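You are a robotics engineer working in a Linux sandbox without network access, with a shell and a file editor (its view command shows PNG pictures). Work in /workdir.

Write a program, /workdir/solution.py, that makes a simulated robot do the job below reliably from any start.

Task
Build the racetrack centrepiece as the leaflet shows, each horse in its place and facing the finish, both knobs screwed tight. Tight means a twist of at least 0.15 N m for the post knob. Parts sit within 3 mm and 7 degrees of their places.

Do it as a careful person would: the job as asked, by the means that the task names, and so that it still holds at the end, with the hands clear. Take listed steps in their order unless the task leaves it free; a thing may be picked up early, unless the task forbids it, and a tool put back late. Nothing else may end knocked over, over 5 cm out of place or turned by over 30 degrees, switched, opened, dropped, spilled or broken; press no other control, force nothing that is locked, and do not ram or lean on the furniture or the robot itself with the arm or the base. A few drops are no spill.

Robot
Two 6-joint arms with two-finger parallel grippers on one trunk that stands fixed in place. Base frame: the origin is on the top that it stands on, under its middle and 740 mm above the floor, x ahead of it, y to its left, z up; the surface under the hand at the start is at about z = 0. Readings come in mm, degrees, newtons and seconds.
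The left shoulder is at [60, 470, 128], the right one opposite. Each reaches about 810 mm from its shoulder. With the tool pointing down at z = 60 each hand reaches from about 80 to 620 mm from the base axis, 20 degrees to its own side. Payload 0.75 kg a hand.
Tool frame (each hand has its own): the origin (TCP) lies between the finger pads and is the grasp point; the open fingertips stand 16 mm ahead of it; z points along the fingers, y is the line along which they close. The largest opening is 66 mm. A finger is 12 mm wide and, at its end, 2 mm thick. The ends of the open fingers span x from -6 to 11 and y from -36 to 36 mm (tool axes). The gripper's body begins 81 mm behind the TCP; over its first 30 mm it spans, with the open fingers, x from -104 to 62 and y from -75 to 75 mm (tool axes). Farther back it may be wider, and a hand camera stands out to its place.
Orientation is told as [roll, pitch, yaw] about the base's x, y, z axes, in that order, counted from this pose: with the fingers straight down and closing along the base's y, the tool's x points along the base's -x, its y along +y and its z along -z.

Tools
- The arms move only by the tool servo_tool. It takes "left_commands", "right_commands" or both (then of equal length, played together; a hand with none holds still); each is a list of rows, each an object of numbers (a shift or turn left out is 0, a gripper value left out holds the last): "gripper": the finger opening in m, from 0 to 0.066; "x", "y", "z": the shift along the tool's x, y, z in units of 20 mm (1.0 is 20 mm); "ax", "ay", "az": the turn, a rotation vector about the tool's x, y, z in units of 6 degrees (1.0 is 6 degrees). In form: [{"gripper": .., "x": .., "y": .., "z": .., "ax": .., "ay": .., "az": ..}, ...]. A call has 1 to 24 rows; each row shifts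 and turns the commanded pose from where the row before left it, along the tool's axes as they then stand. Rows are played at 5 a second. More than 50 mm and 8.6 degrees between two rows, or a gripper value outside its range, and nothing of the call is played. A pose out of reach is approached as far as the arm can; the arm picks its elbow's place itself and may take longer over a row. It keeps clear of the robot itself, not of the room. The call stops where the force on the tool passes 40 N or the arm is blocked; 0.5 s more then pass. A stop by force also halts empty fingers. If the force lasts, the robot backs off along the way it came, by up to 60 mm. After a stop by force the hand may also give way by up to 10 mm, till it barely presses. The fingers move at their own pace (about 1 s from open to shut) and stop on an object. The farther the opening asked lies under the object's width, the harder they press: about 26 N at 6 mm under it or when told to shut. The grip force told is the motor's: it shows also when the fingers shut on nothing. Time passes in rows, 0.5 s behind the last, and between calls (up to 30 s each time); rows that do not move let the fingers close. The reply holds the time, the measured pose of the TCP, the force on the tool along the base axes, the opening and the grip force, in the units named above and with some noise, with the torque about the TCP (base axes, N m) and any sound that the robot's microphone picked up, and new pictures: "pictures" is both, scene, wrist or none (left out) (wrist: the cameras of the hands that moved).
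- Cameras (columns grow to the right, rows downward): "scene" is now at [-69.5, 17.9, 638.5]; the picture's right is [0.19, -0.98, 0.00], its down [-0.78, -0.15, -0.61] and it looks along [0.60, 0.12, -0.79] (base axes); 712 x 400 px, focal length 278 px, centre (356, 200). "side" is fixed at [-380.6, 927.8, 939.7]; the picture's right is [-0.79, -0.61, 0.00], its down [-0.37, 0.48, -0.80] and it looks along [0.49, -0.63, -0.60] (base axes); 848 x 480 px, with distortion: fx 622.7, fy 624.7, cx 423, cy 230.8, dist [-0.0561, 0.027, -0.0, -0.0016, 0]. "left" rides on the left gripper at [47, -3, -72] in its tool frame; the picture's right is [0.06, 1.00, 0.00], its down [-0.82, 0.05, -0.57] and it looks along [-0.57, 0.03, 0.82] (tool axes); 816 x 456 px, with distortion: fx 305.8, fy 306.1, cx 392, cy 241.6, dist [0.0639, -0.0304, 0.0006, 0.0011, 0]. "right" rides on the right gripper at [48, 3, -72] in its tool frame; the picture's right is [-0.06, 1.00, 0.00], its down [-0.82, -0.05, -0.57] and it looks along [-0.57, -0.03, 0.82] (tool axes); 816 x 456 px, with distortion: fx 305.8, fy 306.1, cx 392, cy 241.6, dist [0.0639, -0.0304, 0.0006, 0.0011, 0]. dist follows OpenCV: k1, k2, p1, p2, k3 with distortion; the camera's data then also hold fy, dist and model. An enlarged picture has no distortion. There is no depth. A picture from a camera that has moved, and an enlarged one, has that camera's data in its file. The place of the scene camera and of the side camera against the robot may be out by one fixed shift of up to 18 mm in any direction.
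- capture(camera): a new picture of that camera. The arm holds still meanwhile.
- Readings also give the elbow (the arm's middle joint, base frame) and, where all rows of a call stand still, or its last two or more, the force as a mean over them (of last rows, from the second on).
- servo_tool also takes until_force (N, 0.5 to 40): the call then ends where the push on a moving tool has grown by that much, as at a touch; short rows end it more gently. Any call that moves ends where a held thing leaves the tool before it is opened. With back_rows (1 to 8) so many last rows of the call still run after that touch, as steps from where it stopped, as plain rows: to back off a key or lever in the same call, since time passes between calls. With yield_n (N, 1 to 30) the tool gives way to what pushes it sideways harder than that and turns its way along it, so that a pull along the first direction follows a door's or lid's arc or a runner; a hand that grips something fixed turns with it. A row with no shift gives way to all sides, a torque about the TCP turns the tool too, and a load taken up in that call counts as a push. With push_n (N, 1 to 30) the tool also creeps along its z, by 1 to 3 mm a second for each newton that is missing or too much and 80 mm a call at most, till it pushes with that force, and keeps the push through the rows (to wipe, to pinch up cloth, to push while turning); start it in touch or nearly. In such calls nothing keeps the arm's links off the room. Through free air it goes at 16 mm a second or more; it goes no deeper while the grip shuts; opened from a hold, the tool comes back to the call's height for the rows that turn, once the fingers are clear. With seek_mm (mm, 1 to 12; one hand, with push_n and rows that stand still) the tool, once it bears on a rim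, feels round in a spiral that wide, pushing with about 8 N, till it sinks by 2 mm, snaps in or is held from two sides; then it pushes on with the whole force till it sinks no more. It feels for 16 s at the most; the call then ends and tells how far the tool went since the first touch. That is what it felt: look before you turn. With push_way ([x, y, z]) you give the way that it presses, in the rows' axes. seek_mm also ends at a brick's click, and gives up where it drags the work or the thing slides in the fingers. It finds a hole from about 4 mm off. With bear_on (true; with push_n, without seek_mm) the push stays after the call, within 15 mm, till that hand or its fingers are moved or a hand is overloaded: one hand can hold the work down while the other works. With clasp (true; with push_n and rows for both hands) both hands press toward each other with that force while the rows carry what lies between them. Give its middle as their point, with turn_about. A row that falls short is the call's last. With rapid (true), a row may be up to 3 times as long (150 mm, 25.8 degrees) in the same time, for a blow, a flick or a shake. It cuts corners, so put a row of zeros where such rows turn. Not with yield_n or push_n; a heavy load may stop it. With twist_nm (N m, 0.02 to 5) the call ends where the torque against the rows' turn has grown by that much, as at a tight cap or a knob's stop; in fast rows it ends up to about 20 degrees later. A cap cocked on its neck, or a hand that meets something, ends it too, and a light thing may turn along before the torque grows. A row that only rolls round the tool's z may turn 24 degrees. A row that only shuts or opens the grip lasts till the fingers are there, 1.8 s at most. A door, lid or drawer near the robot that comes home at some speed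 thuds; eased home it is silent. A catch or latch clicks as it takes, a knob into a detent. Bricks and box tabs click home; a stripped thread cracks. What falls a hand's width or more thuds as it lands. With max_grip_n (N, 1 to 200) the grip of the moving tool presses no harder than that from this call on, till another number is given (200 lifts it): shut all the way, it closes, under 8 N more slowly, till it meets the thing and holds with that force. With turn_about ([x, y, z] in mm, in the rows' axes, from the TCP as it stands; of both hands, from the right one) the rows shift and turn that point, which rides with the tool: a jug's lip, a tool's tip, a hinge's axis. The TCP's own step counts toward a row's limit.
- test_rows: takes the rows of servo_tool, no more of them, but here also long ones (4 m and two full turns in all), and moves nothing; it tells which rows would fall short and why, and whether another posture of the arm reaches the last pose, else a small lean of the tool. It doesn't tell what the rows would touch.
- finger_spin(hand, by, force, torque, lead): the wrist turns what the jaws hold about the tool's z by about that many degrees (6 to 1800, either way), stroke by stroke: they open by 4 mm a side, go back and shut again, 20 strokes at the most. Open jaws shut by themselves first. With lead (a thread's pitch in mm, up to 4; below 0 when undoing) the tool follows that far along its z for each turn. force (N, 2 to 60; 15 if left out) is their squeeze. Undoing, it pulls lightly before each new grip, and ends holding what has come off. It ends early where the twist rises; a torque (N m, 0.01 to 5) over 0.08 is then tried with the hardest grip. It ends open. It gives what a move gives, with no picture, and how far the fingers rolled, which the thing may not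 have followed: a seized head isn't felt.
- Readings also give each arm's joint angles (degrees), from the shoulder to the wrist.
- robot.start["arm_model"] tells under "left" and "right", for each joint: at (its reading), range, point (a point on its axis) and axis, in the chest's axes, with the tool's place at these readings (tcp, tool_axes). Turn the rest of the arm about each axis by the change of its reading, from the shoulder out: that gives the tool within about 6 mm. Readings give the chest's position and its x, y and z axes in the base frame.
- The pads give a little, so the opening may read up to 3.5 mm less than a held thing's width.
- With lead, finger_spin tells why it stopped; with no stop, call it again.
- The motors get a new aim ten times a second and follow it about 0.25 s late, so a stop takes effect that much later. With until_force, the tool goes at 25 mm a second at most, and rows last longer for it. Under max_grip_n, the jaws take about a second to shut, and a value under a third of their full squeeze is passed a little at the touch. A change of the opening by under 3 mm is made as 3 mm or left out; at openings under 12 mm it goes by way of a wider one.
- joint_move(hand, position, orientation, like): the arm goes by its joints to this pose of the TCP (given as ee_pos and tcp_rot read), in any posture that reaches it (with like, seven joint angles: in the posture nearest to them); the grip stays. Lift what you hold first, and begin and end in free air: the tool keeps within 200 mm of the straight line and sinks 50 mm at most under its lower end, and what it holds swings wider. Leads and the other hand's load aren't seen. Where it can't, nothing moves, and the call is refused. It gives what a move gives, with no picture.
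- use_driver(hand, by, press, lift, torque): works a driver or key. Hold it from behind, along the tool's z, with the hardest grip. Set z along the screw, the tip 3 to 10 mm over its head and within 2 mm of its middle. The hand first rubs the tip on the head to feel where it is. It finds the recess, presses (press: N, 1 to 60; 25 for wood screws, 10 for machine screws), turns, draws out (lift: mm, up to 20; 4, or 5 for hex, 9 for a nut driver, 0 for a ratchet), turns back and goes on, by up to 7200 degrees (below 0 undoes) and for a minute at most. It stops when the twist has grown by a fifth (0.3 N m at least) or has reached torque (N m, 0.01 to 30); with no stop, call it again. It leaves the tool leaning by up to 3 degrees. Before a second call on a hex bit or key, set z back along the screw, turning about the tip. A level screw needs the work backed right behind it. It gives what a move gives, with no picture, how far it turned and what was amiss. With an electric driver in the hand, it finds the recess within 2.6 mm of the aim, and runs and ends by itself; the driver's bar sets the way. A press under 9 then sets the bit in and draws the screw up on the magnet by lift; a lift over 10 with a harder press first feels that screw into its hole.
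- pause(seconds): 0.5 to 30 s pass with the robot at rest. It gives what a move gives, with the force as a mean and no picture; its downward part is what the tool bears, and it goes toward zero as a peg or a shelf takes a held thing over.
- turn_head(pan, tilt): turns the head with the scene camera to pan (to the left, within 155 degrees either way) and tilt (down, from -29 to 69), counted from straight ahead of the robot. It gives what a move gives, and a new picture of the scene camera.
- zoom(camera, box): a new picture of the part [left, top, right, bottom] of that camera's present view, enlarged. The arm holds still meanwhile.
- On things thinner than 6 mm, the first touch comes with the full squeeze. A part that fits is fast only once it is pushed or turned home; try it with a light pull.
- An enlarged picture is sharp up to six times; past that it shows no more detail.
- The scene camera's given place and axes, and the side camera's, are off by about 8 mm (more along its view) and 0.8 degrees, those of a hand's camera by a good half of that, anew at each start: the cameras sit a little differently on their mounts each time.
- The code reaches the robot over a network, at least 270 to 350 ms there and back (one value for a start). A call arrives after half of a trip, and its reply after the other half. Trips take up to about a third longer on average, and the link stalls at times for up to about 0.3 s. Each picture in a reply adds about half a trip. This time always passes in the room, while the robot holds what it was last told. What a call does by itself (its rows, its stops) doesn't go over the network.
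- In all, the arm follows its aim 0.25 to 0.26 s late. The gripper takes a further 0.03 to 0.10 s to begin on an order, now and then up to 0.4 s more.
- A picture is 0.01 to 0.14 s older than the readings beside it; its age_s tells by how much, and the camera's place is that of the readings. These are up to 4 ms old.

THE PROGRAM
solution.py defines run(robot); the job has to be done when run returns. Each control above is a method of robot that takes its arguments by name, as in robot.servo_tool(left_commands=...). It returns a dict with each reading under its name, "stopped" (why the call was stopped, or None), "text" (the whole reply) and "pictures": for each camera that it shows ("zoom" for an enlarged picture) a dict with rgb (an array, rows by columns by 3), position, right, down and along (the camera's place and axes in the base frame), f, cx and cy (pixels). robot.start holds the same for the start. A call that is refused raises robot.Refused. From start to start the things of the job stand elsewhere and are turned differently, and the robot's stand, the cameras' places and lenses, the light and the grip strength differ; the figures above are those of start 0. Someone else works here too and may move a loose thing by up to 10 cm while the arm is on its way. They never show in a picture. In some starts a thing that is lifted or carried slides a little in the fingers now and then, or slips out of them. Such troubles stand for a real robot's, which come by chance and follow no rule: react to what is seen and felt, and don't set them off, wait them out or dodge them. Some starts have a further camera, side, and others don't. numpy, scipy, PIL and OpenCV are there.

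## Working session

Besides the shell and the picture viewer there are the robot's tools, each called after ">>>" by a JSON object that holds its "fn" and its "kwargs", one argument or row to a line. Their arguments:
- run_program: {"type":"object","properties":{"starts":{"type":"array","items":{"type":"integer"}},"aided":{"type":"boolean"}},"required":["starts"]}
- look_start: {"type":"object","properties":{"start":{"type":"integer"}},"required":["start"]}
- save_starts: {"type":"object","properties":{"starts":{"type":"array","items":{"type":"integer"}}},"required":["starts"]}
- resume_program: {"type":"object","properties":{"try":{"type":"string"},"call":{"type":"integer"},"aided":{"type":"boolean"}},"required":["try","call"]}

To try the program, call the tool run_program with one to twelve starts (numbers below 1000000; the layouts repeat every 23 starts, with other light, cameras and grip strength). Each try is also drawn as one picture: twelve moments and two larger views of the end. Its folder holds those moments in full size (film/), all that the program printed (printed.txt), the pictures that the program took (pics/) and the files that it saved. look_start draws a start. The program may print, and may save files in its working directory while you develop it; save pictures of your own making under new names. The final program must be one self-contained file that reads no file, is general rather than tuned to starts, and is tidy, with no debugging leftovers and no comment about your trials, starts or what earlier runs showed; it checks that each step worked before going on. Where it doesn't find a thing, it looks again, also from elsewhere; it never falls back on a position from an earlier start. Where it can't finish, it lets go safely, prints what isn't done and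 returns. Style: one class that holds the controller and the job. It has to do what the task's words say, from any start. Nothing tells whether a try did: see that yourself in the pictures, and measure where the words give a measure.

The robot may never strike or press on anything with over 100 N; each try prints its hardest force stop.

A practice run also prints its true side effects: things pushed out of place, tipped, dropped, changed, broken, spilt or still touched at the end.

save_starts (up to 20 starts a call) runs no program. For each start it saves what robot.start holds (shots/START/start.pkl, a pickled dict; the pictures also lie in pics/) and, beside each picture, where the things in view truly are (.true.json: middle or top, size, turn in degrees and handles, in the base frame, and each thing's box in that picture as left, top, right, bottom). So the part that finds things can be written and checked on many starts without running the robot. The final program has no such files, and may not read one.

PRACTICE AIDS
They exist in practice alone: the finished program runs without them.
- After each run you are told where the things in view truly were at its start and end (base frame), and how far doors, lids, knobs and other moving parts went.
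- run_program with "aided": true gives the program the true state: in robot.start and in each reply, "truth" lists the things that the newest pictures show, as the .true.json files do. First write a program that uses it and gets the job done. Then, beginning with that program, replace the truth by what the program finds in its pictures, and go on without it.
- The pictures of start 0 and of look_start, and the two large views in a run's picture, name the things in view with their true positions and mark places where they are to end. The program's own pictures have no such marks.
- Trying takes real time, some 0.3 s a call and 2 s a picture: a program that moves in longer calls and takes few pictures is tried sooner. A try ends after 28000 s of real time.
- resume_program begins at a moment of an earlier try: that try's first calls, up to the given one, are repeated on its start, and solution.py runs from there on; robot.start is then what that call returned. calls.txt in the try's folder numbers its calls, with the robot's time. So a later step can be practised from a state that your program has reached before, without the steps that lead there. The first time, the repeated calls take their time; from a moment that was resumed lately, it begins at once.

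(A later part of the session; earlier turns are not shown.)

```bash
cd /workdir && cat src/30_plan.py src/40_find.py
```

```text
    # ------------------------------------------------------------ keeping clear

    def arm_shapes(self, hand):
        """The arm as it stands, as (shape, pose) pairs."""
        arm = self.arm[hand]
        elbow, wrist, tool = self.links(hand, self.joints(hand))
        shapes = [(PALM_SHAPE, tool), (fingers(round(self.opening(hand))), tool)]
        for start, end, shape in ((arm.shoulder, elbow, UPPER_ARM), (elbow, wrist, FOREARM)):
            x, y = unit(end - start), unit(np.cross((0, 0, 1), wrist - arm.shoulder))
            shapes.append((shape, frame(np.c_[x, y, np.cross(x, y)], start)))
        return shapes

    def floors(self):
        return [(TABLE, np.eye(4)), (BOARD, self.board)] + [(TRAY.shape, tray) for tray in self.trays]

    def fixtures(self):
        return ([(LEAFLET, self.leaflet), (POLE, np.eye(4))]
                + [(ARM_BASE, shift(*self.arm[hand].shoulder[:2])) for hand in HANDS])

    def lying_about(self, without=()):
        return [(part.kind.shape, part.pose) for part in self.parts
                if part.pose is not None and not any(part is other for other in without)]

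    def world(self, hand, without=(), other_parked=False):
        """The planes of all that this hand has to keep clear of."""
        def planes(shapes):
            return np.concatenate([shape.bulk @ inv(pose) for shape, pose in shapes])

        loose = self.lying_about(without) + [(SURROUNDINGS, self.bench)]
        other = [] if other_parked else self.arm_shapes(OTHER[hand])
        own_base = [(KEEP_OUT, shift(*self.arm[hand].shoulder[:2]))]
        return Record(floors=planes(self.floors()), things=planes(loose + self.fixtures() + other + own_base),
                      by_links=planes(loose + self.fixtures()[:2] + other))

    def clearances(self, hand, world, joints, opening, load=None):
        """Columns: fingers to floors, fingers to things, palm and links to floors, to things, to the arm itself."""
        arm = self.arm[hand]
        elbow, wrist, tool = self.links(hand, joints)
        tips = fingers(round(opening)).skins + ([] if load is None else [load])
        balls = np.linspace(np.broadcast_to(arm.shoulder, elbow.shape), elbow, 7)[2:], np.linspace(elbow, wrist, 7)[1:]
        links = (np.concatenate(balls) @ world.by_links[..., :3].reshape(-1, 3).T + world.by_links[..., 3].ravel())
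        links = links.reshape(links.shape[:2] + world.by_links.shape[:2]).max(3).min((0, 2)) - 38
        corners = carry(tool, np.concatenate([PALM[0], PALM[2], PALM[3]]))
        own = []
        for start, end, radius in ((arm.shoulder, elbow, 36), (elbow, wrist, 24)):
            start, axis = np.broadcast_to(start, end.shape)[:, None], (end - start)[:, None]
            share = np.clip(np.sum((corners - start) * axis, -1) / np.sum(axis * axis, -1), 0, 1)
            own.append(norm(corners - start - share[..., None] * axis, axis=-1).min(1) - radius)
        return np.stack([gaps(world.floors, tool, tips, 80.0), gaps(world.things, tool, tips),
                         gaps(world.floors, tool, PALM_SKIN),
                         np.minimum(gaps(world.things, tool, PALM_SKIN), links), np.min(own, 0)], 1)

    def strain(self, hand, joints):
        """How awkward a posture is; inf where the arm cannot be trusted to take it."""
        arm = self.arm[hand]
        joints = np.asarray(joints, float)
        motors = joints - arm.offsets
        fold = motors[..., 2] - arm.bend
        low, high = arm.limits + [[25], [-25]] * np.array([1, 0.2, 0.3, 3.2, 0.1, 0.2])
        with np.errstate(invalid="ignore"):
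            fine = np.all((motors > low) & (motors < high), -1) & (motors[..., 4] > 20) & (fold > 17)
        cost = ((np.maximum(45 - fold, 0) / 20) ** 2 + (np.maximum(np.abs(motors[..., 4] - 75) - 30, 0) / 20) ** 2
                + (motors[..., 3] / 75) ** 2 + (motors[..., 5] / 220) ** 2 + (np.maximum(fold - 140, 0) / 20) ** 2)
        return np.where(fine, cost, np.inf)

    def raised(self, hand, joints, height):
        """The posture with the tool that much higher, drawn in as far as the arm needs."""
        arm = self.arm[hand]
        pose = shift(z=height) @ self.forward(hand, joints)
        wrist = pose[:3, 3] - pose[:3, 2] * arm.hand - arm.shoulder
        longest = max(580, norm(wrist - (0, 0, height)))
        excess = max(norm(wrist[:2]) - np.sqrt(max(longest ** 2 - wrist[2] ** 2, 0)), 0)
        return self.inverse(hand, shift(*(-excess * unit(wrist[:2]))) @ pose)

    def route(self, hand, goal, world, opening, load=None):
        """Waypoints of joint angles that lead to the goal with as much room to spare as can be had, or None."""
        start = self.joints(hand)
        ends = self.clearances(hand, world, np.array([start, goal]), opening, load)
        places = self.forward(hand, np.array([start, goal]))[:, :3, 3]
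        scale = np.array([9, 8, 6, 2.5, 3, 1.5])
        known = {}

        def is_free(a, b, growth):
            key = a.tobytes() + b.tobytes()
            if key not in known:
                steps = np.linspace(a, b, int(norm((b - a) * scale) / 18) + 2)
                known[key] = (norm(self.forward(hand, steps)[:, None, :3, 3] - places, axis=2),
                              self.clearances(hand, world, steps, opening, load))
            away, room = known[key]
            eased = np.minimum(ends - 2, 0.7 * ends)[None] + growth * np.maximum(away - 25, 0)[..., None]
            return np.all(room > np.minimum(eased.min(1), np.array([200, 125, 230, 125, 27]) * growth))

        def options(joints):
            poses = [self.raised(hand, joints, height) for height in (35, 70, 120, 190, 270)]
            poses += [self.inverse(hand, self.forward(hand, joints) @ shift(z=-back)) for back in (60, 130)]
            return [[]] + [[q] for q in poses if np.isfinite(self.strain(hand, q))]

        middles = [[]]
        for waist, roll in ((start, start), (goal, goal), ((start + goal) / 2,) * 2, (start, goal), (goal, start)):
            for reach, height in ((330, 260), (330, 380), (460, 300)):
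                middle = self.inverse(hand, self.tool_frame(hand, self.arm[hand].shoulder * (1, 1, 0) + (reach, 0, height), 15))
                middles.append([np.r_[waist[0], middle[1:5], roll[5]]])
        paths = [[start, *a, *m, *b, goal] for a, m, b in product(options(start), middles, options(goal))]
        paths.sort(key=lambda path: norm(np.diff(path, axis=0) * scale, axis=1).sum() + 20 * len(path))
        for growth, path in product((0.22, 0.12, 0.05), paths):
            if all(is_free(a, b, growth) for a, b in zip(path, path[1:])):
                print("  route", growth, len(path)) if growth < 0.2 else 0  #D
                return path[1:]
        return None

    def travel(self, hand, goal, opening=None):
        """Takes the hand, with what it holds, through free air to a posture."""
        held = self.arm[hand].held
        width = max(self.opening(hand), opening or 0)
        load = None if held is None else carry(held.in_hand, held.part.kind.shape.corners)
        path = self.route(hand, goal, self.world(hand, [held.part] if held else []), width, load)
        if path is None:
            raise Trouble(f"no free way for the {hand} arm")
        if self.swing(hand, *path, grip=opening)["stopped"]:
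            raise Trouble(f"the {hand} arm was stopped on its way")
        self.restart_command(hand, goal)

    def close_view(self, point, distance, earlier=()):
        """A hand camera's view of a point, clear of the fingers and from another side than earlier views; or None."""
        bearing, slant, roll = (grid.ravel() for grid in np.meshgrid(np.arange(0, 360, 30), (12, 30, 48), np.arange(0, 360, 45)))
        rays = turn(2, bearing) @ turn(1, -slant) @ turn(2, roll) @ TOOL_DOWN
        cameras = frame(rays @ turn(1, 18), point - distance * rays[..., 2])
        fresh = in_sight(point + (0, 0, 8), cameras[:, :3, 3], [(*thing, 0.0) for thing in self.lying_about() + self.fixtures()])
        for view in earlier:
            fresh &= angle_between(rays[..., 2], point - view.pose[:3, 3]) > 38
        options = []
        for hand in HANDS:
            joints = self.inverse(hand, cameras @ shift(*-self.arm[hand].mount[:3, 3]))
            cost = self.strain(hand, joints) + slant / 50 + np.abs(joints - self.joints(hand)).max(1) / 100
            live = np.flatnonzero(fresh & np.isfinite(cost))
            if len(live):
                room = self.clearances(hand, self.world(hand, other_parked=True), joints[live], WIDEST)
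                options += [(cost[k], hand, joints[k]) for k in live[np.all(room > (55, 25, 55, 25, 10), 1)]]
        if not options:
            return None
        _, hand, joints = min(options, key=lambda option: option[0])
        self.park(OTHER[hand])
        self.travel(hand, joints, WIDEST)
        return self.wrist_view(hand)

    # ------------------------------------------------------------ finding the parts

    def panorama(self):
        """The scene camera's whole view, put together from nine enlargements."""
        whole = self.scene_view(self.call("capture", camera="scene"), "scene")
        height, width = whole.rgb.shape[:2]
        view = Record(rgb=cv2.resize(whole.rgb, None, fx=3, fy=3), pose=whole.pose, dist=whole.dist, mask=1.0,
                      focal=whole.focal * 3, centre=whole.centre * 3 + 1)
        columns, rows = (np.round(np.linspace(0, size, 4)).astype(int).tolist() for size in (width, height))
        for top, bottom in zip(rows, rows[1:]):
            for left, right in zip(columns, columns[1:]):
                tile = self.scene_view(self.call("zoom", camera="scene", box=[left, top, right, bottom]), "zoom")
                gain = whole.rgb[top:bottom, left:right].mean((0, 1)) / tile.rgb.mean((0, 1))
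                scale = view.focal / tile.focal
                cv2.warpAffine((tile.rgb * gain).clip(0, 255).astype(np.uint8),
                               np.c_[np.diag(scale), view.centre - scale * tile.centre],
                               view.rgb.shape[1::-1], view.rgb, cv2.INTER_LINEAR, cv2.BORDER_TRANSPARENT)
        return view

    def floor_at(self, points):
        """The height of the table, the board or a tray under points."""
        height = np.zeros(np.shape(points)[:-1])
        for shape, pose in self.floors()[1:]:
            local = carry(inv(pose), points)[..., :2]
            over = np.all((local > shape.corners.min(0)[:2]) & (local < shape.corners.max(0)[:2]), -1)
            height = np.where(over, pose[2, 3], height)
        return height

    def grounds(self):
        """The corners of the evenly coloured faces that parts may lie on."""
        slabs = [carry(pose, shape.corners) for shape, pose in self.floors()[1:]]
        return slabs + [slab[1::2] for slab in slabs] + [carry(self.board, strip) for strip in GRASS.solids]

    def screens(self, view, without=()):
        """All that may hide something in a view, as (shape, pose, margin)."""
        shapes = [(shape, pose, 1.0) for shape, pose in self.lying_about(without)]
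        shapes += [(*fixture, 0.0) for fixture in self.fixtures()] + [(*floor, -2.0) for floor in self.floors()[1:]]
        for hand in HANDS:
            palm, tips, *links = self.arm_shapes(hand)
            own = norm(carry(palm[1], self.arm[hand].mount[:3, 3]) - view.pose[:3, 3]) < 20
            shapes += [(*tips, 1.0)] if own else [(*tips, 2.0), (*palm, 4.0)] + [(*link, 0.0) for link in links]
        return shapes

    @staticmethod
    def fit_resting(kind, pose, looks, slack, **options):
        """Fits a part that rests on something level."""
        yaw = 0 if kind.round and abs(pose[2, 2]) > 0.99 else np.degrees(slack / kind.shape.radius) * 1.3
        return fit_shape(kind.shape, pose, looks, (slack, slack, 1.0, 0, 0, yaw), **options)

    def seeds(self, kind, view, found, near, within):
        """Points on the bench where a paint map is densest."""
        grid = carry(self.bench, np.stack(np.meshgrid(np.arange(*WORK_X, 3.0), np.arange(*WORK_Y, 3.0), 0), -1)[:, :, 0])
        grid[..., 2] = self.floor_at(grid) + 14
        pixels = project(view, grid)
        seen = in_picture(view, pixels) & (unit(grid - view.pose[:3, 3]) @ view.pose[:3, 2] > 0.5)
        if near is not None:
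            seen &= norm(grid[..., :2] - near[:2], axis=-1) < within
        density = cv2.GaussianBlur(sample(found, pixels) * seen, (0, 0), kind.shape.radius / 9)
        window = np.ones((int(kind.shape.radius / 4) * 2 + 1,) * 2, np.uint8)
        peaks = (density >= cv2.dilate(density, window)) & (density > 0.11)
        return grid[peaks][np.argsort(-density[peaks] / grid[peaks][:, 2])[:10]]

    def unexplained(self, kind, view, screens):
        """Where a view shows a kind's paint on nothing that is known."""
        known = [(shape, pose) for shape, pose, margin in screens if margin >= 0] + [(SURROUNDINGS, self.bench)]
        if kind.paint not in ("black", "white"):
            known = [(shape, pose) for shape, pose in known if shape.coats[0] not in ("black", "table")]
        if kind is TRAY:
            return cv2.morphologyEx(paint_map(view, kind.paint, known + [(BOARD, self.board)]), cv2.MORPH_CLOSE, np.ones((25, 25)))
        return paint_map(view, kind.paint, known, self.grounds())

    def search(self, kind, view, near=None, within=50.0, without=(), guesses=()):
        """Fits of a resting part at guessed poses and on a view's unexplained patches of its paint, best first."""
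        looks = [(view, self.screens(view, without))]
        found = self.unexplained(kind, *looks[0])
        around = turn(2, np.arange(0, 360, 45)) @ (0 if near is None else kind.shape.radius / 2, 0, 0)
        groups = [[(pose, -0.1)] for pose in guesses] + [
            placings(kind, view, found, seed, floor) for seed in self.seeds(kind, view, found, near, within)
            for floor in np.unique(self.floor_at(seed + around))]
        fits = []
        for group in filter(None, groups):
            trials = [(self.fit_resting(kind, pose, looks, 3.0, passes=2, count=110), handicap) for pose, handicap in group]
            first, handicap = max(trials, key=lambda trial: trial[0].score - trial[1])
            away = unit((first.pose[:3, 3] - view.pose[:3, 3]) * (1, 1, 0)) * min(kind.shape.radius / 8, 9)
            best = max((self.fit_resting(kind, shift(*(away * way)) @ first.pose, looks, 2.0) for way in (0, -1, 1)),
                       key=lambda fit: fit.score)
            best.centre = carry(best.pose, kind.centre)
            best.cover = sample(found, project(view, carry(best.pose, kind.core))).mean()
            best.worth = best.score - handicap - 0.5 * max(0.8 - best.share, 0) - max(0.5 - best.cover, 0) * (handicap >= 0)
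            fits.append(best)
        return sorted(fits, key=lambda fit: -fit.worth)

    def search_tumbled(self, kind, views, near, without, guesses):
        """The best fit to several views of a part that lies near a point in any attitude."""
        looks = [(view, self.screens(view, without)) for view in views]
        maps = [(view, self.unexplained(kind, view, screens)) for view, screens in looks]
        resting_fits = [fit for view in views for fit in self.search(kind, view, near, without=without)[:1]]

        def loosely(pose, slack, **options):
            doubt = np.repeat([slack, np.degrees(slack / min(kind.shape.radius, 30))], 3)
            return fit_shape(kind.shape, pose, looks, doubt, least_grain=1.0, **options)

        def judged(pose, handicap):
            fits = [fit_shape(kind.shape, pose, [look], (2.2, 2.2, 2.2, 0, 0, 0)) for look in looks]
            corners = carry(pose, kind.shape.corners)
            cover = np.mean([sample(found, project(view, carry(pose, kind.core))) for view, found in maps])
            score = sum(fit.score * fit.share for fit in fits) / max(sum(fit.share for fit in fits), 0.8)
            worth = score - handicap - max(0.4 - cover, 0) + min(corners[:, 2].min() + 3, 0) / 30
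            return Record(pose=pose, worth=worth, info=np.array([fit.score for fit in fits] + [cover, handicap]))  #D
            return Record(pose=pose, worth=worth)

        trials = [loosely(pose, 2.5, passes=2, count=70) for pose in tumblings(kind, maps, near)]
        steady = [self.fit_resting(kind, pose, looks, 2.5, least_grain=1.0) for pose in [fit.pose for fit in resting_fits] + guesses]
        free = [loosely(fit.pose, 2.5) for fit in steady + sorted(trials, key=lambda fit: -fit.score)[:8]]
        return max([judged(fit.pose, 0) for fit in resting_fits + steady] + [judged(fit.pose, 0.06) for fit in free],
                   key=lambda fit: fit.worth)

    def slots(self, name):
        """Where parts of this kind may sit in the trays."""
        trays = [pose for tray in self.trays for pose in tray @ TRAY.symmetry if pose[:3, 0] @ self.bench[:3, 0] > 0.5]
        return [tray @ shift(x, y) for tray in trays for x, y in SLOTS.get(name, ())]

    def note_parts(self, view):
        """Gives the parts whose places are unknown the best fits in a view, paint by paint."""
        for paint in PAINTS:
            lost = [part for part in self.parts if part.pose is None and part.kind.paint == paint]
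            fits = [(fit.worth + KINDS[name].shape.radius / 400, name, fit.pose) for name in {part.name for part in lost}
                    for fit in self.search(KINDS[name], view, guesses=self.slots(name)) if fit.worth > 0.48]
            for _, name, pose in sorted(fits, key=lambda fit: -fit[0]):
                core = carry(pose, KINDS[name].core)
                part = next((part for part in lost if part.name == name and part.pose is None), None)
                if part and all(np.isfinite(enters(other.kind.shape, other.pose, view.pose[:3, 3], core, 1.5)).mean() < 0.45
                                for other in lost if other.pose is not None):
                    part.pose = pose

    def note_trays(self, view):
        """Finds the two trays; what stands in one that has been moved goes along with it."""
        before, found = self.trays, []
        self.trays = []
        for fit in self.search(TRAY, view, without=self.parts, guesses=before):
            if fit.worth > 0.3 and len(found) < 2 and all(norm((fit.pose - tray)[:2, 3]) > 180 for tray in found):
                found.append(fit.pose)
        self.trays = found if len(found) >= len(before) else before
        for old in before:
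            new = min((pose for tray in self.trays for pose in tray @ TRAY.symmetry), key=lambda pose: norm(amount(inv(old) @ pose)))
            print("  tray", amount(inv(old) @ new))  #D
            for part in self.parts:
                if part.pose is not None and np.abs((inv(old) @ part.pose)[:2, 3]).max() < 100 and 4 < norm(amount(inv(old) @ new)) < 150:
                    part.pose = new @ inv(old) @ part.pose

    def survey(self):
        """Finds the leaflet, the trays and the parts."""
        view = self.first_view = self.panorama()
        self.bench = self.board.copy()
        self.leaflet = self.bench @ shift(-150, 190, -BOARD_HEIGHT)
        screens = [screen for screen in self.screens(view) if screen[0] is not LEAFLET]
        starts = [self.leaflet @ motion((x, y, 0, 0, 0, yaw)) for x in (-36, -12, 12, 36) for y in (-14, 10) for yaw in (-2, 2)]
        self.leaflet = max((fit_shape(LEAFLET, pose, [(view, screens)], (8, 8, 0, 0, 0, 2), passes=4) for pose in starts),
                           key=lambda fit: fit.score).pose
        self.note_trays(view)
        self.note_parts(view)

    def lookalikes(self, part):
        """The loose parts of other kinds that this one may be mistaken for."""
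        return [other for other in self.parts if other.step is None and other.name != part.name
                and other.kind.round and other.kind.paint == part.kind.paint]

    def leads(self, part, view, least=0.2):
        """The likeliest poses of a lost part in a view."""
        fits = self.search(part.kind, view, without=self.lookalikes(part), guesses=self.slots(part.name))
        print("  leads", *["%.2f/%.2f %s" % (fit.worth, fit.cover, fit.centre.round()) for fit in fits if fit.cover > 0.35][:3])  #D
        return [fit.pose for fit in fits if fit.worth > least and fit.cover > 0.35][:3]

    def examine(self, part, lead, least):
        """Looks from up to three sides at a pose that a lost part may have; tells whether a fit that good was found there."""
        rivals, views, spot = self.lookalikes(part), [], carry(lead, part.kind.centre)
        guesses = [pose for pose in self.slots(part.name) + [lead] if norm(carry(pose, part.kind.centre) - spot) < 40]
        while len(views) < 3 and (view := self.close_view(spot, 150 + part.kind.shape.radius, views)):
            views.append(view)
            fits = [fit for fit in self.search(part.kind, view, spot, without=rivals, guesses=guesses) if fit.cover > 0.25]
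            print(f"  [{self.ncall}] lead", spot, *["%.2f %.2f %s" % (fit.worth, fit.cover, fit.centre) for fit in fits[:1]])  #D
            if len(views) == 1 and not fits:
                return False
            spot = fits[0].centre if len(views) == 1 else spot
        if not views:
            return False
        fit = self.search_tumbled(part.kind, views, spot, rivals, guesses)
        print("  examined %.2f" % fit.worth, fit.info, amount(fit.pose))  #D
        if fit.worth < least + 0.1 * (len(views) == 1) or any(
                self.search_tumbled(KINDS[name], views, spot, rivals, []).worth > fit.worth for name in {rival.name for rival in rivals}):
            return False
        looks = [(view, self.screens(view)) for view in views]
        part.pose, part.examined = right_way_up(fit.pose, looks) if part.name == "banner" else fit.pose, True
        for rival in rivals:
            if rival.pose is not None and norm(carry(rival.pose, rival.kind.centre) - spot) < 20:
                rival.pose = None
        return True

    def shown(self, view, points, farthest=np.inf):
        """Which points a view shows."""
        rays = points - view.pose[:3, 3]
        return (in_picture(view, project(view, points), 25) & (unit(rays) @ view.pose[:3, 2] > 0.6)
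                & (norm(rays, axis=1) < farthest) & in_sight(view.pose[:3, 3], points, self.screens(view)))

    def clues(self, part):
        """Poses that a lost part may have, each with the fit that would prove it.

        First come what has newly turned up in the head's view and where the part was last, then all the rest of
        that view, and then a hand's camera goes over the whole bench."""
        view = self.panorama()
        self.note_trays(view)
        print(f"[{self.ncall}] LOCATE", part.name, "t", self.reading["t"])  #D
        cells = carry(self.bench, np.stack(np.meshgrid(np.arange(*WORK_X, 50) + 25, np.arange(*WORK_Y, 50) + 25, 5), -1).reshape(-1, 3))
        cells = cells[np.all([depth_in(shape, carry(inv(pose), cells)).min(1) > 10
                              for shape, pose in self.fixtures() + [(SURROUNDINGS, self.bench)]], 0)]
        cells = cells[np.argsort(self.shown(view, cells), kind="stable")]
        clues = [(lead, 0.55) for lead in self.leads(part, view)]
        if part.last is not None:
            news = self.leads(part, changed_since(view, self.first_view), 0.1)
            clues = [(lead, 0.45) for lead in news + [part.last]] + clues
        yield from clues
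        while len(cells):
            view, cells = self.close_view(cells[0], 260), cells[1:]
            if view is not None:
                cells = cells[~self.shown(view, cells, 420)]
                yield from ((lead, 0.55) for lead in self.leads(part, view, 0.3))

    def locate(self, part):
        """Looks for a part whose place is unknown."""
        for hand in HANDS:
            self.park(hand)
        self.follow_board()
        tried = []
        for lead, least in self.clues(part):
            spot = carry(lead, part.kind.centre)
            if all(norm(spot - other) > 30 for other in tried):
                tried.append(spot)
                if self.examine(part, lead, least):
                    return
        raise Trouble(f"a {part.name} was not found")
```

```bash
cd /workdir && cat src/50_hold.py
```

```text
    # ------------------------------------------------------------ choosing grasps and stations

    def hold_costs(self, hand, world, tools, widths, lift, leeway=0.0):
        """How awkward it is to come to each of these tool frames, to stand there and to rise from it."""
        slant = angle_between(tools[:, :3, 2], (0, 0, -1))
        stages = [self.inverse(hand, poses) for poses in (tools, tools @ shift(z=-APPROACH), shift(z=lift + HOVER) @ tools)]
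        cost = np.max([self.strain(hand, joints) for joints in stages], 0) + (slant / 40) ** 2
        cost += np.degrees(np.arcsin(np.abs(tools[:, 2, 1]).clip(0, 1))) / 20
        with np.errstate(invalid="ignore"):
            cost[(slant > 65) | (np.ptp(stages, axis=0).max(1) > 60)] = np.inf
        for width in np.unique(widths):
            rooms = []
            for joints in stages:
                live = np.flatnonzero(np.isfinite(cost) & (widths == width))
                if len(live):
                    room = np.full((len(cost), 5), np.inf)
                    room[live] = self.clearances(hand, world, joints[live], width + 12)
                    cost[np.any(room < LEAST_ROOM * (1 - leeway) - leeway, 1)] = np.inf
                    rooms.append(room)
            if rooms:
                lack = np.maximum(GOOD_ROOM - np.min(rooms, 0), 0) / (GOOD_ROOM - LEAST_ROOM)
                cost += 2 * np.sum(lack ** 2, 1)
        failed = [tool for who, tool in self.failed if who == hand]
        for tool in failed:
            near = (norm(tools[:, :3, 3] - tool[:3, 3], axis=1) < 20) & (np.einsum("nij,ij->n", tools[:, :3, :3], tool[:3, :3]) > 2.8)
            cost[near] += 6
        return cost

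    def grasp_costs(self, hand, part, place, grasps, widths, leeway=0.0):
        """For each twist of a part at a place and each of these grasps: how awkward it is for a hand."""
        tools = (self.pose_of(place) @ part.kind.symmetry)[:, None] @ grasps
        slant = angle_between(grasps[:, :3, 2], (0, 0, -1))
        cost = np.tile(np.where(slant < 16 + 5 * leeway, slant / 2, np.inf) if place.screwed else 0 * slant, (len(tools), 1))
        cost += norm(carry(grasps, [(0, 0, 11)])[:, 0, ::2] - part.kind.holds[0][:2], axis=1) / 50
        live = np.isfinite(cost)
        cost[live] += self.hold_costs(hand, self.world(hand, [part], other_parked=True), tools[live],
                                      np.broadcast_to(widths, cost.shape)[live], place.lift, leeway)
        if place.screwed:
            blocked = np.maximum.accumulate([np.roll(np.isinf(cost), ahead, 0) for ahead in range(1, 15)])
            cost += 2 * blocked.mean(0)
        return cost

    def grasp_table(self, part, place, skew=np.eye(4), leeway=0.0):
        """The costs of all of a part's grasps at a place, by hand, twist and grasp."""
        return np.array([self.grasp_costs(hand, part, place, part.kind.grasps @ skew, part.kind.widths, leeway) for hand in HANDS])

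    def room_for(self, part, poses, floors=()):
        """How far a part in each of these poses would be from everything else."""
        shapes = self.lying_about([part]) + self.fixtures() + [(SURROUNDINGS, self.bench), *floors]
        solids = np.concatenate([shape.bulk @ inv(pose) for shape, pose in shapes])
        return gaps(solids, poses, [skin(block(*zip(part.kind.shape.corners.min(0), part.kind.shape.corners.max(0))))])

    def table_spots(self, part, rest, yaws):
        """Free places on the table that are handy for both arms, or for one."""
        spots = np.stack(np.meshgrid(np.arange(90, 560, 30), np.arange(-450, 451, 30), 0), -1).reshape(-1, 3)
        spots = spots[carry(inv(self.bench), spots)[:, 1] > WORK_Y[0] + 90]
        spans = np.array([norm(spots[:, :2] - self.arm[hand].shoulder[:2], axis=1) for hand in HANDS])
        places = []
        for yaw in yaws:
            poses = frame(turn(2, yaw), spots) @ resting(part.kind, rest, (0, 0), 0)
            room = self.room_for(part, poses, self.floors()[1:])
            for awkward in (spans.max(0), *np.abs(spans - 420)):
                places.append(poses[np.argmin(awkward + 6 * (60 - room) + 1000 * (room < 22))])
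        return [Record(pose=pose, lift=0.0, plugged=False, screwed=False) for pose in places]

    def stations(self, part):
        """Where a part can be stood up to be taken again; a peg that would stick in a round hole goes into a post's socket."""
        kind = part.kind
        if kind.foot == 0:
            return self.table_spots(part, np.eye(3), [0] if kind.round else range(0, 180, 30))
        like = KINDS["post"] if kind.snug else kind
        fitting = [self.place_of(step) for step in STEPS if np.array_equal(KINDS[step[0]].feet, like.feet)]
        return [place for place in fitting if self.room_for(part, self.pose_of(place)[None])[0] > 4]

    def place_of(self, step):
        name, point, yaw = step
        return Record(pose=frame(turn(2, yaw), point), lift=KINDS[name].sink, plugged=True, screwed=name == "knob")

    def pose_of(self, place):
        """A place in the base frame; those on the board go with it."""
        return self.board @ place.pose if place.plugged else place.pose

    def prospects(self, part, goal, thorough):
        """What it costs to get a part to its goal: from each place on the way, and from each hand and grasp.

        A knob should be taken to its stud from where it stood upright, as only then is its axis well known."""
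        places = [goal] + (self.stations(part) if thorough else [])
        tables = np.array([self.grasp_table(part, place).min(1) for place in places])
        onward = np.full(len(places), ASKEW_COST * goal.screwed)
        held = tables[0] + onward[0]
        for _ in range(4 * thorough):
            onward[1:] = (tables[1:] + np.minimum(held, tables[0])).min((1, 2)) + STATION_COST
            held = np.minimum((tables + onward[:, None, None]).min(0),
                              (swap_table(part.name) + held[::-1, None]).min(2) + HANDOVER_COST)
        return Record(places=places, onward=onward, held=held, upright=np.minimum(held, tables[0]))

    def plan_pick(self, part, goal):
        """The hand and its tool frame on a part that begin the handiest way to a goal, or None.

        A loose part that the fingers cannot meet squarely is taken askew, and rolls into line as they shut."""
        upright = part.pose[2, 2] > 0.99
        sunk = self.floor_at(part.pose[:3, 3]) - carry(part.pose, part.kind.shape.corners)[:, 2].min()
        seated = part.plugged or any(self.sits(part, step, 12) for step in STEPS)
        lift = part.kind.sink if seated else max(float(sunk), 0) * upright
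        place = Record(pose=part.pose, lift=lift, plugged=False, screwed=False)
        off = (part.pose - self.pose_of(goal))[:3, 3]
        wedged = part.kind.snug and norm(off[:2]) < 6 and off[2] < PEG - 3
        for leeway, angles in ((0, [0]), (0.7, [0] if lift > 4 else [0, 12, -12, 24, -24])):
            skews = shift(z=12) @ frame(turn(0, angles)) @ shift(z=-12)
            here = np.array([self.grasp_table(part, place, skew, leeway) + abs(angle) / 6 for skew, angle in zip(skews, angles)])
            for thorough in (False, True):
                prospects = self.prospects(part, goal, thorough)
                totals = here + (prospects.upright if upright else prospects.held)[:, None]
                if totals.min() < 1.5 * STATION_COST:
                    break
            for best in np.argsort(totals, None)[:min(np.isfinite(totals).sum(), 60)]:
                skew, side, twist, grasp = np.unravel_index(best, totals.shape)
                hand, tool = HANDS[side], part.pose @ part.kind.symmetry[twist] @ part.kind.grasps[grasp] @ skews[skew]
                nearer = shift(*(4 - 4 * leeway) * unit((self.arm[hand].shoulder - tool[:3, 3])[:2])) @ tool
                if self.permitted(hand, np.array([nearer @ shift(z=-APPROACH), nearer])):
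                    return Record(part=part, hand=hand, tool=tool, width=part.kind.widths[grasp], lift=lift,
                                  cost=totals.flat[best], skew=skews[skew], wedged=wedged)
        return None

    def plan_carry(self, hand, goal):
        """What a hand had best do with what it holds: set it at a place, or meet the other hand; None if neither."""
        held = self.arm[hand].held
        part, grasp = held.part, inv(held.in_hand)
        options = []
        for thorough in (False, True):
            prospects = self.prospects(part, goal, thorough)
            prospects.onward[0] *= not held.stood
            for place, onward in zip(prospects.places, prospects.onward):
                costs = self.grasp_costs(hand, part, place, grasp[None], held.width, 0.7)[:, 0]
                options.append(Record(cost=costs.min() + onward, place=place, twist=part.kind.symmetry[costs.argmin()]))
            if options[0].cost < 1.5 * STATION_COST:
                return options[0]
        costs = swap_costs(part.kind, grasp, held.width) + prospects.held[HANDS.index(OTHER[hand])] + HANDOVER_COST
        for twist, choice in zip(*np.unravel_index(np.argsort(costs, None)[:12], costs.shape)):
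            taker = part.kind.symmetry[twist] @ part.kind.grasps[choice]
            if costs[twist, choice] < min(option.cost for option in options):
                cost, posture = self.meeting(hand, held.in_hand @ taker)
                options.append(Record(cost=costs[twist, choice] + cost / 3, place=None, posture=posture, taker=taker,
                                      width=part.kind.widths[choice]))
        best = min(options, key=lambda option: option.cost)
        return best if np.isfinite(best.cost) else None

    def meeting(self, hand, taker):
        """The cost and the giving arm's posture for a handover in which the other tool stands at this frame of its own."""
        held, other = self.arm[hand].held, OTHER[hand]
        across, up = unit((0, 0, 1) - taker[:3, 2]) * np.sign(self.arm[other].shoulder[1]), -unit((0, 0, 1) + taker[:3, 2])
        pitch, roll, yaw, *point = np.random.default_rng(0).uniform((-45, -35, -55, 170, -180, 110), (45, 35, 55, 430, 180, 340), (5000, 6)).T
        givers = frame(turn(2, yaw) @ turn(0, roll) @ turn(1, pitch) @ np.array([np.cross(across, up), across, up]), np.transpose(point))
        stages = [(who, self.inverse(who, tools @ shift(z=-back)))
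                  for who, tools in ((hand, givers), (other, givers @ taker)) for back in (0, APPROACH)]
        cost = sum(self.strain(who, joints) for who, joints in stages) / 2 + point[2] / 150
        order = np.argsort(cost)[:min(np.isfinite(cost).sum(), 150)]
        for who, joints in stages:
            if len(order):
                load = carry(held.in_hand, held.part.kind.shape.corners) if who == hand else None
                room = self.clearances(who, self.world(who, other_parked=True), joints[order], 50, load)
                order = order[np.all(room > (35, 25, 30, 25, 10), 1)]
        return (cost[order[0]], stages[0][1][order[0]]) if len(order) else (np.inf, None)
```

```bash
cd /workdir && cat src/60_move.py
```

```text
    # ------------------------------------------------------------ taking a part

    def opening_for(self, hand, part, tool, width):
        """As wide an opening round a part as the things next to it allow."""
        world = self.world(hand, [part], other_parked=True)
        joints = self.inverse(hand, np.array([tool, tool @ shift(z=-15)]))
        rooms = [self.clearances(hand, world, joints, width + extra)[:, 1].min() for extra in (24, 20, 16, 12)]
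        return min(width + 24 - 4 * int(np.argmax(np.minimum(rooms, 5) - 0.1 * np.arange(4))), WIDEST)

    def look_at(self, part, view):
        """Brings a resting part's pose up to date from a fresh view; tells whether it is still there."""
        fit = self.fit_resting(part.kind, part.pose, [(view, self.screens(view, [part]))], 3.5, passes=4)
        print(f"  look {part.name} {fit.score:.2f} {fit.share:.2f}", amount(inv(part.pose) @ fit.pose))  #D
        if fit.score < 0.6 or part.kind.round or part.pose[2, 2] < 0.99:
            fit = self.search(part.kind, view, carry(part.pose, part.kind.centre), without=[part], guesses=[fit.pose])[0]
            rivals = [rival for name in {other.name for other in self.lookalikes(part) if not part.examined}
                      for rival in self.search(KINDS[name], view, fit.centre, 15, [part])]
            print("  search %.2f" % fit.score, amount(inv(part.pose) @ fit.pose).round(), [round(rival.score, 2) for rival in rivals])  #D
            least = 0.58 if part.kind.paint == "gold" and not part.examined else 0.45
            if fit.score < least or any(rival.score > fit.score for rival in rivals):
                return False
        part.pose = fit.pose
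        return True

    def settle_on(self, hand, tool, spots, tolerance, tries):
        """Nudges the hand until spots in its frame stand, seen from above, where a tool frame has them."""
        for attempt in range(tries + 1):
            gap = carry(self.tool(hand), spots) - carry(tool, spots)
            miss, height = norm(gap[:, :2], axis=1).max(), gap[:, 2].mean()
            print("  settle", gap.mean(0), "%.2f" % miss)  #D
            if attempt == tries or (miss < tolerance and abs(height) < 2.5):
                return
            self.nudge(hand, tool)

    def close_on(self, hand, part, tool, width):
        """Runs the open fingers in to a tool frame on a part and shuts them."""
        opening = self.opening(hand)
        above = tool @ shift(z=-0.55 * APPROACH)
        path = np.r_[self.line(hand, self.tool(hand), above), self.line(hand, above, tool)]
        self.swing(hand, *path, speed=14, spin=4, rest=1)
        if (inv(tool) @ self.tool(hand))[2, 3] < -5:
            self.back_off(hand)
            self.failed.append((hand, tool))
            raise Trouble(f"the fingers landed on the {part.name}", lost=part)
        self.settle_on(hand, tool, [(0, 0, 12)], 1.6, 2)
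        slack = amount(inv(self.tool(hand)) @ tool) * (1, 0, 1, 0, 1, 0)
        self.grip(hand, 0)
        print("  grip %.1f of %.0f" % (self.opening(hand), width))  #D
        if not width - 6.5 < self.opening(hand) < width + 3:
            self.grip(hand, opening)
            self.back_off(hand)
            self.failed.append((hand, tool))
            raise Trouble(f"the {part.name} was missed", lost=part)
        self.arm[hand].held = Record(part=part, in_hand=motion(slack) @ inv(tool) @ part.pose, width=width, stood=False)
        self.forget(part)

    def pick(self, plan):
        """Takes a part as planned, unless a look at it shows that the plan no longer fits.

        One that is wedged halfway into its seat is only gripped, as a pull would lift the board."""
        hand, part = plan.hand, plan.part
        grasp = inv(part.pose) @ plan.tool
        opening = self.opening_for(hand, part, plan.tool, plan.width)
        self.travel(hand, self.inverse(hand, plan.tool @ shift(z=-APPROACH)), opening)
        if not self.look_at(part, self.wrist_view(hand)):
            raise Trouble(f"the {part.name} is not where it was", lost=part)
        variants = part.pose @ part.kind.symmetry @ grasp
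        changes = norm(amount(inv(plan.tool) @ variants), axis=1)
        tool = variants[changes.argmin()]
        cost = self.hold_costs(hand, self.world(hand, [part]), tool[None], np.array([plan.width]), plan.lift, 1.0)
        if changes.min() < 18 and np.isfinite(cost[0]):
            self.close_on(hand, part, tool, plan.width)
            held = self.arm[hand].held
            held.in_hand, held.stood = plan.skew @ held.in_hand, part.last[2, 2] > 0.99
            if not plan.wedged:
                self.glide(hand, shift(z=plan.lift + HOVER) @ tool)
            self.fit_held(hand, [self.wrist_view(hand)])

    def hand_over(self, hand, move):
        """Passes the held part to the other hand."""
        held, other = self.arm[hand].held, OTHER[hand]
        part = held.part
        self.travel(hand, move.posture)
        self.fit_held(hand, [self.wrist_view(hand)])
        part.pose = self.tool(hand) @ held.in_hand
        try:
            self.travel(other, self.inverse(other, part.pose @ move.taker @ shift(z=-APPROACH)), move.width + HANDOVER_SLACK)
            view = self.wrist_view(other)
            self.check_hold(hand)
            looks = [(view, self.screens(view, [part]))]
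            fit = max((fit_shape(part.kind.shape, part.pose @ shift(*aside), looks, (3, 3, 3, 1.5, 1.5, 1.5), passes=4)
                       for aside in np.r_[np.zeros((1, 3)), 6 * np.eye(3), -6 * np.eye(3)]), key=lambda fit: fit.score)
            print("  taker %.2f" % fit.score, fit.scores, amount(inv(part.pose @ move.taker) @ fit.pose @ move.taker), fit.spread)  #D
            part.pose = fit.pose
            self.close_on(other, part, part.pose @ move.taker, move.width)
        finally:
            part.pose = None
        self.release(hand, held.width + HANDOVER_SLACK)
        self.check_hold(other)
        self.park(hand)
        self.fit_held(other, [self.wrist_view(other)])

    def back_off(self, hand, distance=APPROACH, **options):
        return self.glide(hand, self.tool(hand) @ shift(z=-distance), speed=18, **options)

    # ------------------------------------------------------------ setting a part down

    def move_board(self, pose):
        for part in self.parts:
            if part.plugged:
                part.pose = pose @ inv(self.board) @ part.pose
        self.board = pose

    def follow_board(self):
        """Keeps up with the board, should it have been moved."""
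        def best_fit(starts):
            view = self.zoom("scene", carry(self.board, BOARD.corners))
            looks, pivot, fits = [(view, self.screens(view))], shift(*carry(self.board, BOARD.middle)), []
            for pose in pivot @ motion(starts) @ inv(pivot) @ self.board:
                fit = fit_together([(GRASS, pose), (MOUTHS, pose)], looks, (4, 4, 0, 0, 0, 1), pivot, 4, 500)
                fits.append(Record(score=fit.score, pose=fit.move @ pose))
            return max(fits, key=lambda fit: fit.score)

        before, fit = self.board, best_fit(np.zeros((1, 6)))
        print("  board %.2f" % fit.score, amount(inv(self.board) @ fit.pose))  #D
        if fit.score < 0.5 and (guess := self.rough_board(self.scene_view(self.call("capture", camera="scene"), "scene"))) is not None:
            self.move_board(shift(z=before[2, 3] - guess[2, 3]) @ guess)
            again = best_fit([(x, y, 0, 0, 0, yaw) for x, y, yaw in product((-15, 0, 15), (-15, 0, 15), (-4, 0, 4))])
            fit = max(fit, again, key=lambda fit: fit.score)
        self.move_board(fit.pose if fit.score > 0.4 else before)

    def view_error(self, view, place, far):
        """The motion that takes a place to where a view finds it, by the things round it; None if it does not."""
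        near = self.pose_of(place)[:3, 3]
        built = [part for part in self.parts if part.plugged and norm((part.pose[:3, 3] - near)[:2]) < 110]
        if place.screwed:
            marks, sway = [(part.kind.shape, part.pose) for part in built if part.name == "banner"], (2.5, 2.5, 1, 0.7, 0.7, 0.8)
        else:
            marks, sway = [(GRASS, self.board), (MOUTHS, self.board)], (1.5, 1.5, 1, 0.2, 0.2, 0.3)
            marks += [(part.kind.shape, part.pose) for part in built if part.name != "banner"]
        pivot = frame(view.pose[:3, :3] if far else np.eye(3), near)
        looks = [(view, self.screens(view))]
        fit = max((fit_together(marks, looks, np.r_[(slack, slack, 1), sway[3:]] if far else sway, pivot, 4, 500)
                   for slack in ((1.5, 4) if far else (0,))), key=lambda fit: fit.score)
        print("  error %.2f" % fit.score, fit.scores, amount(inv(pivot) @ fit.move @ pivot), fit.spread[:3])  #D
        return fit.move if fit.score > 0.3 else None

    def views_round(self, hand, points, place):
        """Views of some points from this hand, the head and the other hand, all tied to where this hand finds a place."""
        views, error = [self.wrist_view(hand)], np.eye(4)
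        if place.plugged:
            far = [self.zoom(camera, points) for camera in ("scene", OTHER[hand])]
            found = self.view_error(views[0], place, False)
            seen = found is not None
            error = found if seen else error
            for view in far:
                found = self.view_error(view, place, True)
                if found is not None:
                    view.pose = error @ inv(found) @ view.pose
                    views.append(view)
            if len(views) == 1 and not seen:
                raise Trouble("the board is not where it was")
        return views, error

    def fit_held(self, hand, views):
        """Measures how the part sits in the fingers, between which it may have slid or swung."""
        held, tool = self.arm[hand].held, self.tool(hand)
        looks = [(view, self.screens(view, [held.part])) for view in views]
        shape, pivot = held.part.kind.shape, tool @ shift(z=10)
        best = None
        for _ in range(3):
            fits = [fit_shape(shape, pivot @ motion(slip) @ shift(z=-10) @ held.in_hand, looks, (3, 1, 3, 2, 4, 1), pivot, passes=4)
                    for slip in SLIPS]
            fit = fits[np.argmax([fit.score for fit in fits] - np.abs(SLIPS) @ (0.0015, 0, 0.0015, 0, 0.003, 0))]
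            slip = amount(inv(pivot) @ fit.pose @ inv(tool @ held.in_hand) @ pivot)
            print("  held %.2f" % fit.score, fit.scores, slip, fit.spread)  #D
            if best and fit.score < best.score + 0.08:
                break
            best, held.in_hand = fit, inv(tool) @ fit.pose
            if norm(slip) < 9:
                break
        return best.score

    def sight(self, hand, place, twist):
        """Measures the held part afresh; gives the pose that it has to reach, as this hand finds it."""
        held = self.arm[hand].held
        part = held.part
        part.pose = self.tool(hand) @ held.in_hand
        points = np.concatenate([carry(pose, part.kind.shape.corners) for pose in (part.pose, self.pose_of(place))])
        views, error = self.views_round(hand, points, place)
        part.pose = None
        self.check_hold(hand)
        self.fit_held(hand, views)
        if part.name == "banner":
            pose = self.tool(hand) @ held.in_hand
            if (turned := right_way_up(pose, [(view, self.screens(view)) for view in views])) is not pose:
                held.in_hand = inv(self.tool(hand)) @ turned
                raise Trouble("the banner is upside down")
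        seat = error @ self.pose_of(place)
        if place.screwed:
            screen = [(part.kind.shape, self.tool(hand) @ held.in_hand, 1.0)]
            looks = [(view, self.screens(view, self.parts) + screen) for view in views]
            stud = fit_shape(STUD, seat, looks, (0.7, 0.7, 0, 0, 0, 0), count=60)
            print("  stud %.2f" % stud.score, stud.scores, (stud.pose - seat)[:3, 3], stud.spread[:2])  #D
            seat = stud.pose
        return seat @ twist

    def feet_off(self, hand, target):
        """How far the held part's feet are from a pose: the worst miss sideways, the least and the greatest height."""
        held = self.arm[hand].held
        gap = carry(self.tool(hand) @ held.in_hand, held.part.kind.feet) - carry(target, held.part.kind.feet)
        return norm(gap[:, :2], axis=1).max(), gap[:, 2].min(), gap[:, 2].max()

    def dip(self, hand, place, target, attempt):
        """Lines the held part up just over its seat and lowers it a little way in; later attempts aim round about."""
        held = self.arm[hand].held
        lowest = self.feet_off(hand, target)[1]
        if lowest < place.lift + 2:
            self.glide(hand, shift(z=place.lift + 4 - lowest) @ self.tool(hand), speed=6)
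        aside = turn(2, 137.5 * attempt) @ (0.3 * np.sqrt(max(attempt - 1, 0)), 0, 0)
        above = shift(*aside[:2], place.lift + 2.5) @ target @ inv(held.in_hand)
        if norm(amount(inv(self.tool(hand)) @ above)) > 16:
            self.glide(hand, shift(z=5) @ above, speed=8)
        self.nudge(hand, above)
        self.settle_on(hand, above, carry(held.in_hand, held.part.kind.feet), 0.5 if held.part.name in ("post", "knob") else 0.9, 3)
        self.glide(hand, shift(z=-7) @ above, speed=3.5, rest=1)
        print("  dip", (self.tool(hand) @ held.in_hand - target)[:3, 3], self.reading[hand + "_force"])  #D

    def bear_down(self, hand, tools, force):
        """Presses straight down while the tool goes through these frames, and eases off again."""
        path = self.inverse(hand, shift(z=-1) @ tools)
        levers = np.degrees(self.forward(hand, path[:, None] + np.eye(6)) - self.forward(hand, path)[:, None])[..., 2, 3] / 1000
        self.follow(hand, path - force * np.minimum(np.arange(1, len(path) + 1) / 3, 1)[:, None] * levers / STIFFNESS)
        print("  press", force, len(tools), (self.tool(hand) - tools[0])[:3, 3], self.reading[hand + "_force"])  #D
        self.nudge(hand, self.tool(hand))

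    def press(self, hand, force):
        """Presses the held part home, a round one with a turn to and fro."""
        held, tool = self.arm[hand].held, self.tool(hand)
        axis = shift(*(tool @ held.in_hand)[:3, 3])
        angles = 20 * np.r_[0, 0, 0, np.sin(np.linspace(0, 2 * np.pi, 17))] if held.part.kind.round else np.zeros(5)
        angles = angles[(np.abs(angles) < 1) | self.free_angles(hand, held.part, axis, inv(axis) @ tool, angles, held.width)]
        self.bear_down(hand, axis @ frame(turn(2, -angles)) @ inv(axis) @ tool, force)

    def tamp(self, part):
        """Presses on the middle of a part's top with shut fingers."""
        top = part.pose @ shift(z=part.kind.shape.corners[:, 2].max())
        attitudes = turn(2, np.arange(0, 360, 90))[:, None] @ turn(1, (0, -12, 12)) @ TOOL_DOWN
        tools = top @ frame(attitudes.reshape(-1, 3, 3)) @ shift(z=-FINGERTIPS)
        costs = np.array([self.hold_costs(hand, self.world(hand, [part], other_parked=True), tools, np.zeros(len(tools)), 0)
                          for hand in HANDS])
        if np.isinf(costs.min()):
            raise Trouble(f"no hand can press on the {part.name}")
        side, choice = np.unravel_index(costs.argmin(), costs.shape)
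        hand, tool = HANDS[side], tools[choice]
        self.park(OTHER[hand])
        self.travel(hand, self.inverse(hand, tool @ shift(z=-APPROACH)), 0)
        self.glide(hand, shift(z=4) @ tool)
        self.settle_on(hand, shift(z=4) @ tool, [(0, 0, FINGERTIPS)], 1.5, 2)
        self.glide(hand, shift(z=-1) @ tool, speed=4, rest=1)
        self.bear_down(hand, np.array([tool] * 5), 8)
        self.back_off(hand, rest=1)

    def insert(self, hand, place, twist):
        """Brings the held part home into its seat, looking after each move at how it stands."""
        held = self.arm[hand].held
        home = 1.2 + THREAD * place.screwed
        snug = held.part.kind.round and held.part.kind.foot > 0
        dips = pushes = 0
        while dips < 10:
            target = self.sight(hand, place, twist)
            miss, _, height = self.feet_off(hand, target)
            print("  [%d] OFF miss %.2f height %.2f" % (self.ncall, miss, height), amount(inv(target) @ self.tool(hand) @ held.in_hand))  #D
            askew = snug and angle_between((self.tool(hand) @ held.in_hand)[:3, 2], target[:3, 2]) > 4
            entry = 0.4 if snug and miss < 1.2 and not pushes else 2
            if height > max(place.lift - entry, home) or miss > (6 if height < home else 3):
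                self.dip(hand, place, target, dips)
                dips, pushes = dips + 1, 0
            elif height < home and not askew or pushes == 4:
                return
            elif pushes or snug:
                pushes += 1
                if askew:
                    self.nudge(hand, shift(z=height) @ target @ inv(held.in_hand))
                self.press(hand, 4 * pushes + 7 * snug)
            else:
                pushes += 1
                self.glide(hand, shift(z=-2.5) @ target @ inv(held.in_hand), speed=5, rest=1)
                print("  push", (self.tool(hand) @ held.in_hand - target)[:3, 3], self.reading[hand + "_force"])  #D
        raise Trouble(f"the {held.part.name} does not go in")

    def release(self, hand, opening, distance=APPROACH):
        self.arm[hand].held = None
        self.grip(hand, opening)
        self.back_off(hand, distance, rest=1)

    def check_seat(self, hand, part, place, pose, tolerance):
        """Looks whether a part that a hand has just left stands in a pose."""
        part.pose = pose
        views, error = self.views_round(hand, carry(pose, part.kind.shape.corners), place)
        looks = [(view, self.screens(view, [part])) for view in views]
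        fit = fit_shape(part.kind.shape, error @ pose, looks, (1.5, 1.5, 2, 2, 2, 1.5), passes=4)
        off = amount(inv(error @ pose) @ fit.pose)
        print("  put %.2f" % fit.score, fit.scores, off)  #D
        if fit.score < 0.4 or (place.plugged and (norm(off[:2]) > 4 or off[2] > tolerance or norm(off[3:5]) > 6)):
            raise Trouble(f"the {part.name} does not sit", lost=part)
        part.plugged = place.plugged
        if part.name == "banner" and place.plugged:
            part.pose = inv(error) @ fit.pose

    def put(self, hand, place, twist):
        """Sets the held part at a place and checks that it sits there."""
        held = self.arm[hand].held
        part = held.part
        self.follow_board()
        above = self.inverse(hand, shift(z=place.lift + HOVER) @ self.pose_of(place) @ twist @ inv(held.in_hand))
        miss, _, height = self.feet_off(hand, self.pose_of(place) @ twist)
        if miss > 6 or height > place.lift:
            self.travel(hand, above)
        if place.plugged:
            try:
                self.insert(hand, place, twist)
            except Trouble:
                self.glide(hand, shift(z=self.forward(hand, above)[2, 3] - self.tool(hand)[2, 3]) @ self.tool(hand))
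                raise
        else:
            self.glide(hand, shift(z=-2) @ self.sight(hand, place, twist) @ inv(held.in_hand), speed=5, rest=1)
        if place.screwed:
            self.catch_thread(hand)
        opening = self.opening_for(hand, part, self.tool(hand), held.width) - 4
        self.release(hand, opening, 28 if place.screwed else APPROACH)
        self.check_seat(hand, part, place, shift(z=(THREAD - 0.5) * place.screwed) @ self.pose_of(place) @ twist, 2.2 + place.screwed)

    def lay_down(self, hand):
        """Lays the held part on a free spot of the table, as nearly as can be in a way in which it rests."""
        held = self.arm[hand].held
        part, kind = held.part, held.part.kind
        tilts = np.arange(-40, 41, 5)
        attitudes = turn(1, tilts) @ TOOL_DOWN @ held.in_hand[:3, :3]
        ups = (np.array(kind.rests)[:, None] @ kind.symmetry[:, :3, :3])[:, :, 2].reshape(-1, 3)
        attitude = attitudes[np.argmin(angle_between(attitudes[:, None, 2], ups).min(1) + np.abs(tilts) / 2)]
        tools = np.array([place.pose for place in self.table_spots(part, attitude, range(0, 360, 30))]) @ inv(held.in_hand)
        tools = shift(z=max(3 - carry(tools[0], fingers(held.width + 12).corners)[:, 2].min(), 0)) @ tools
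        costs = self.hold_costs(hand, self.world(hand), tools, np.full(len(tools), held.width), 0, 0.7)
        if np.isinf(costs.min()):
            raise Trouble(f"there is no room to lay the {part.name} down")
        tool = tools[costs.argmin()]
        print(f"[{self.ncall}] LAY DOWN", hand, amount(tool))  #D
        self.travel(hand, self.inverse(hand, shift(z=HOVER) @ tool))
        self.glide(hand, tool, speed=5, rest=1)
        part.last = tool @ held.in_hand
        self.release(hand, held.width + 20)
```

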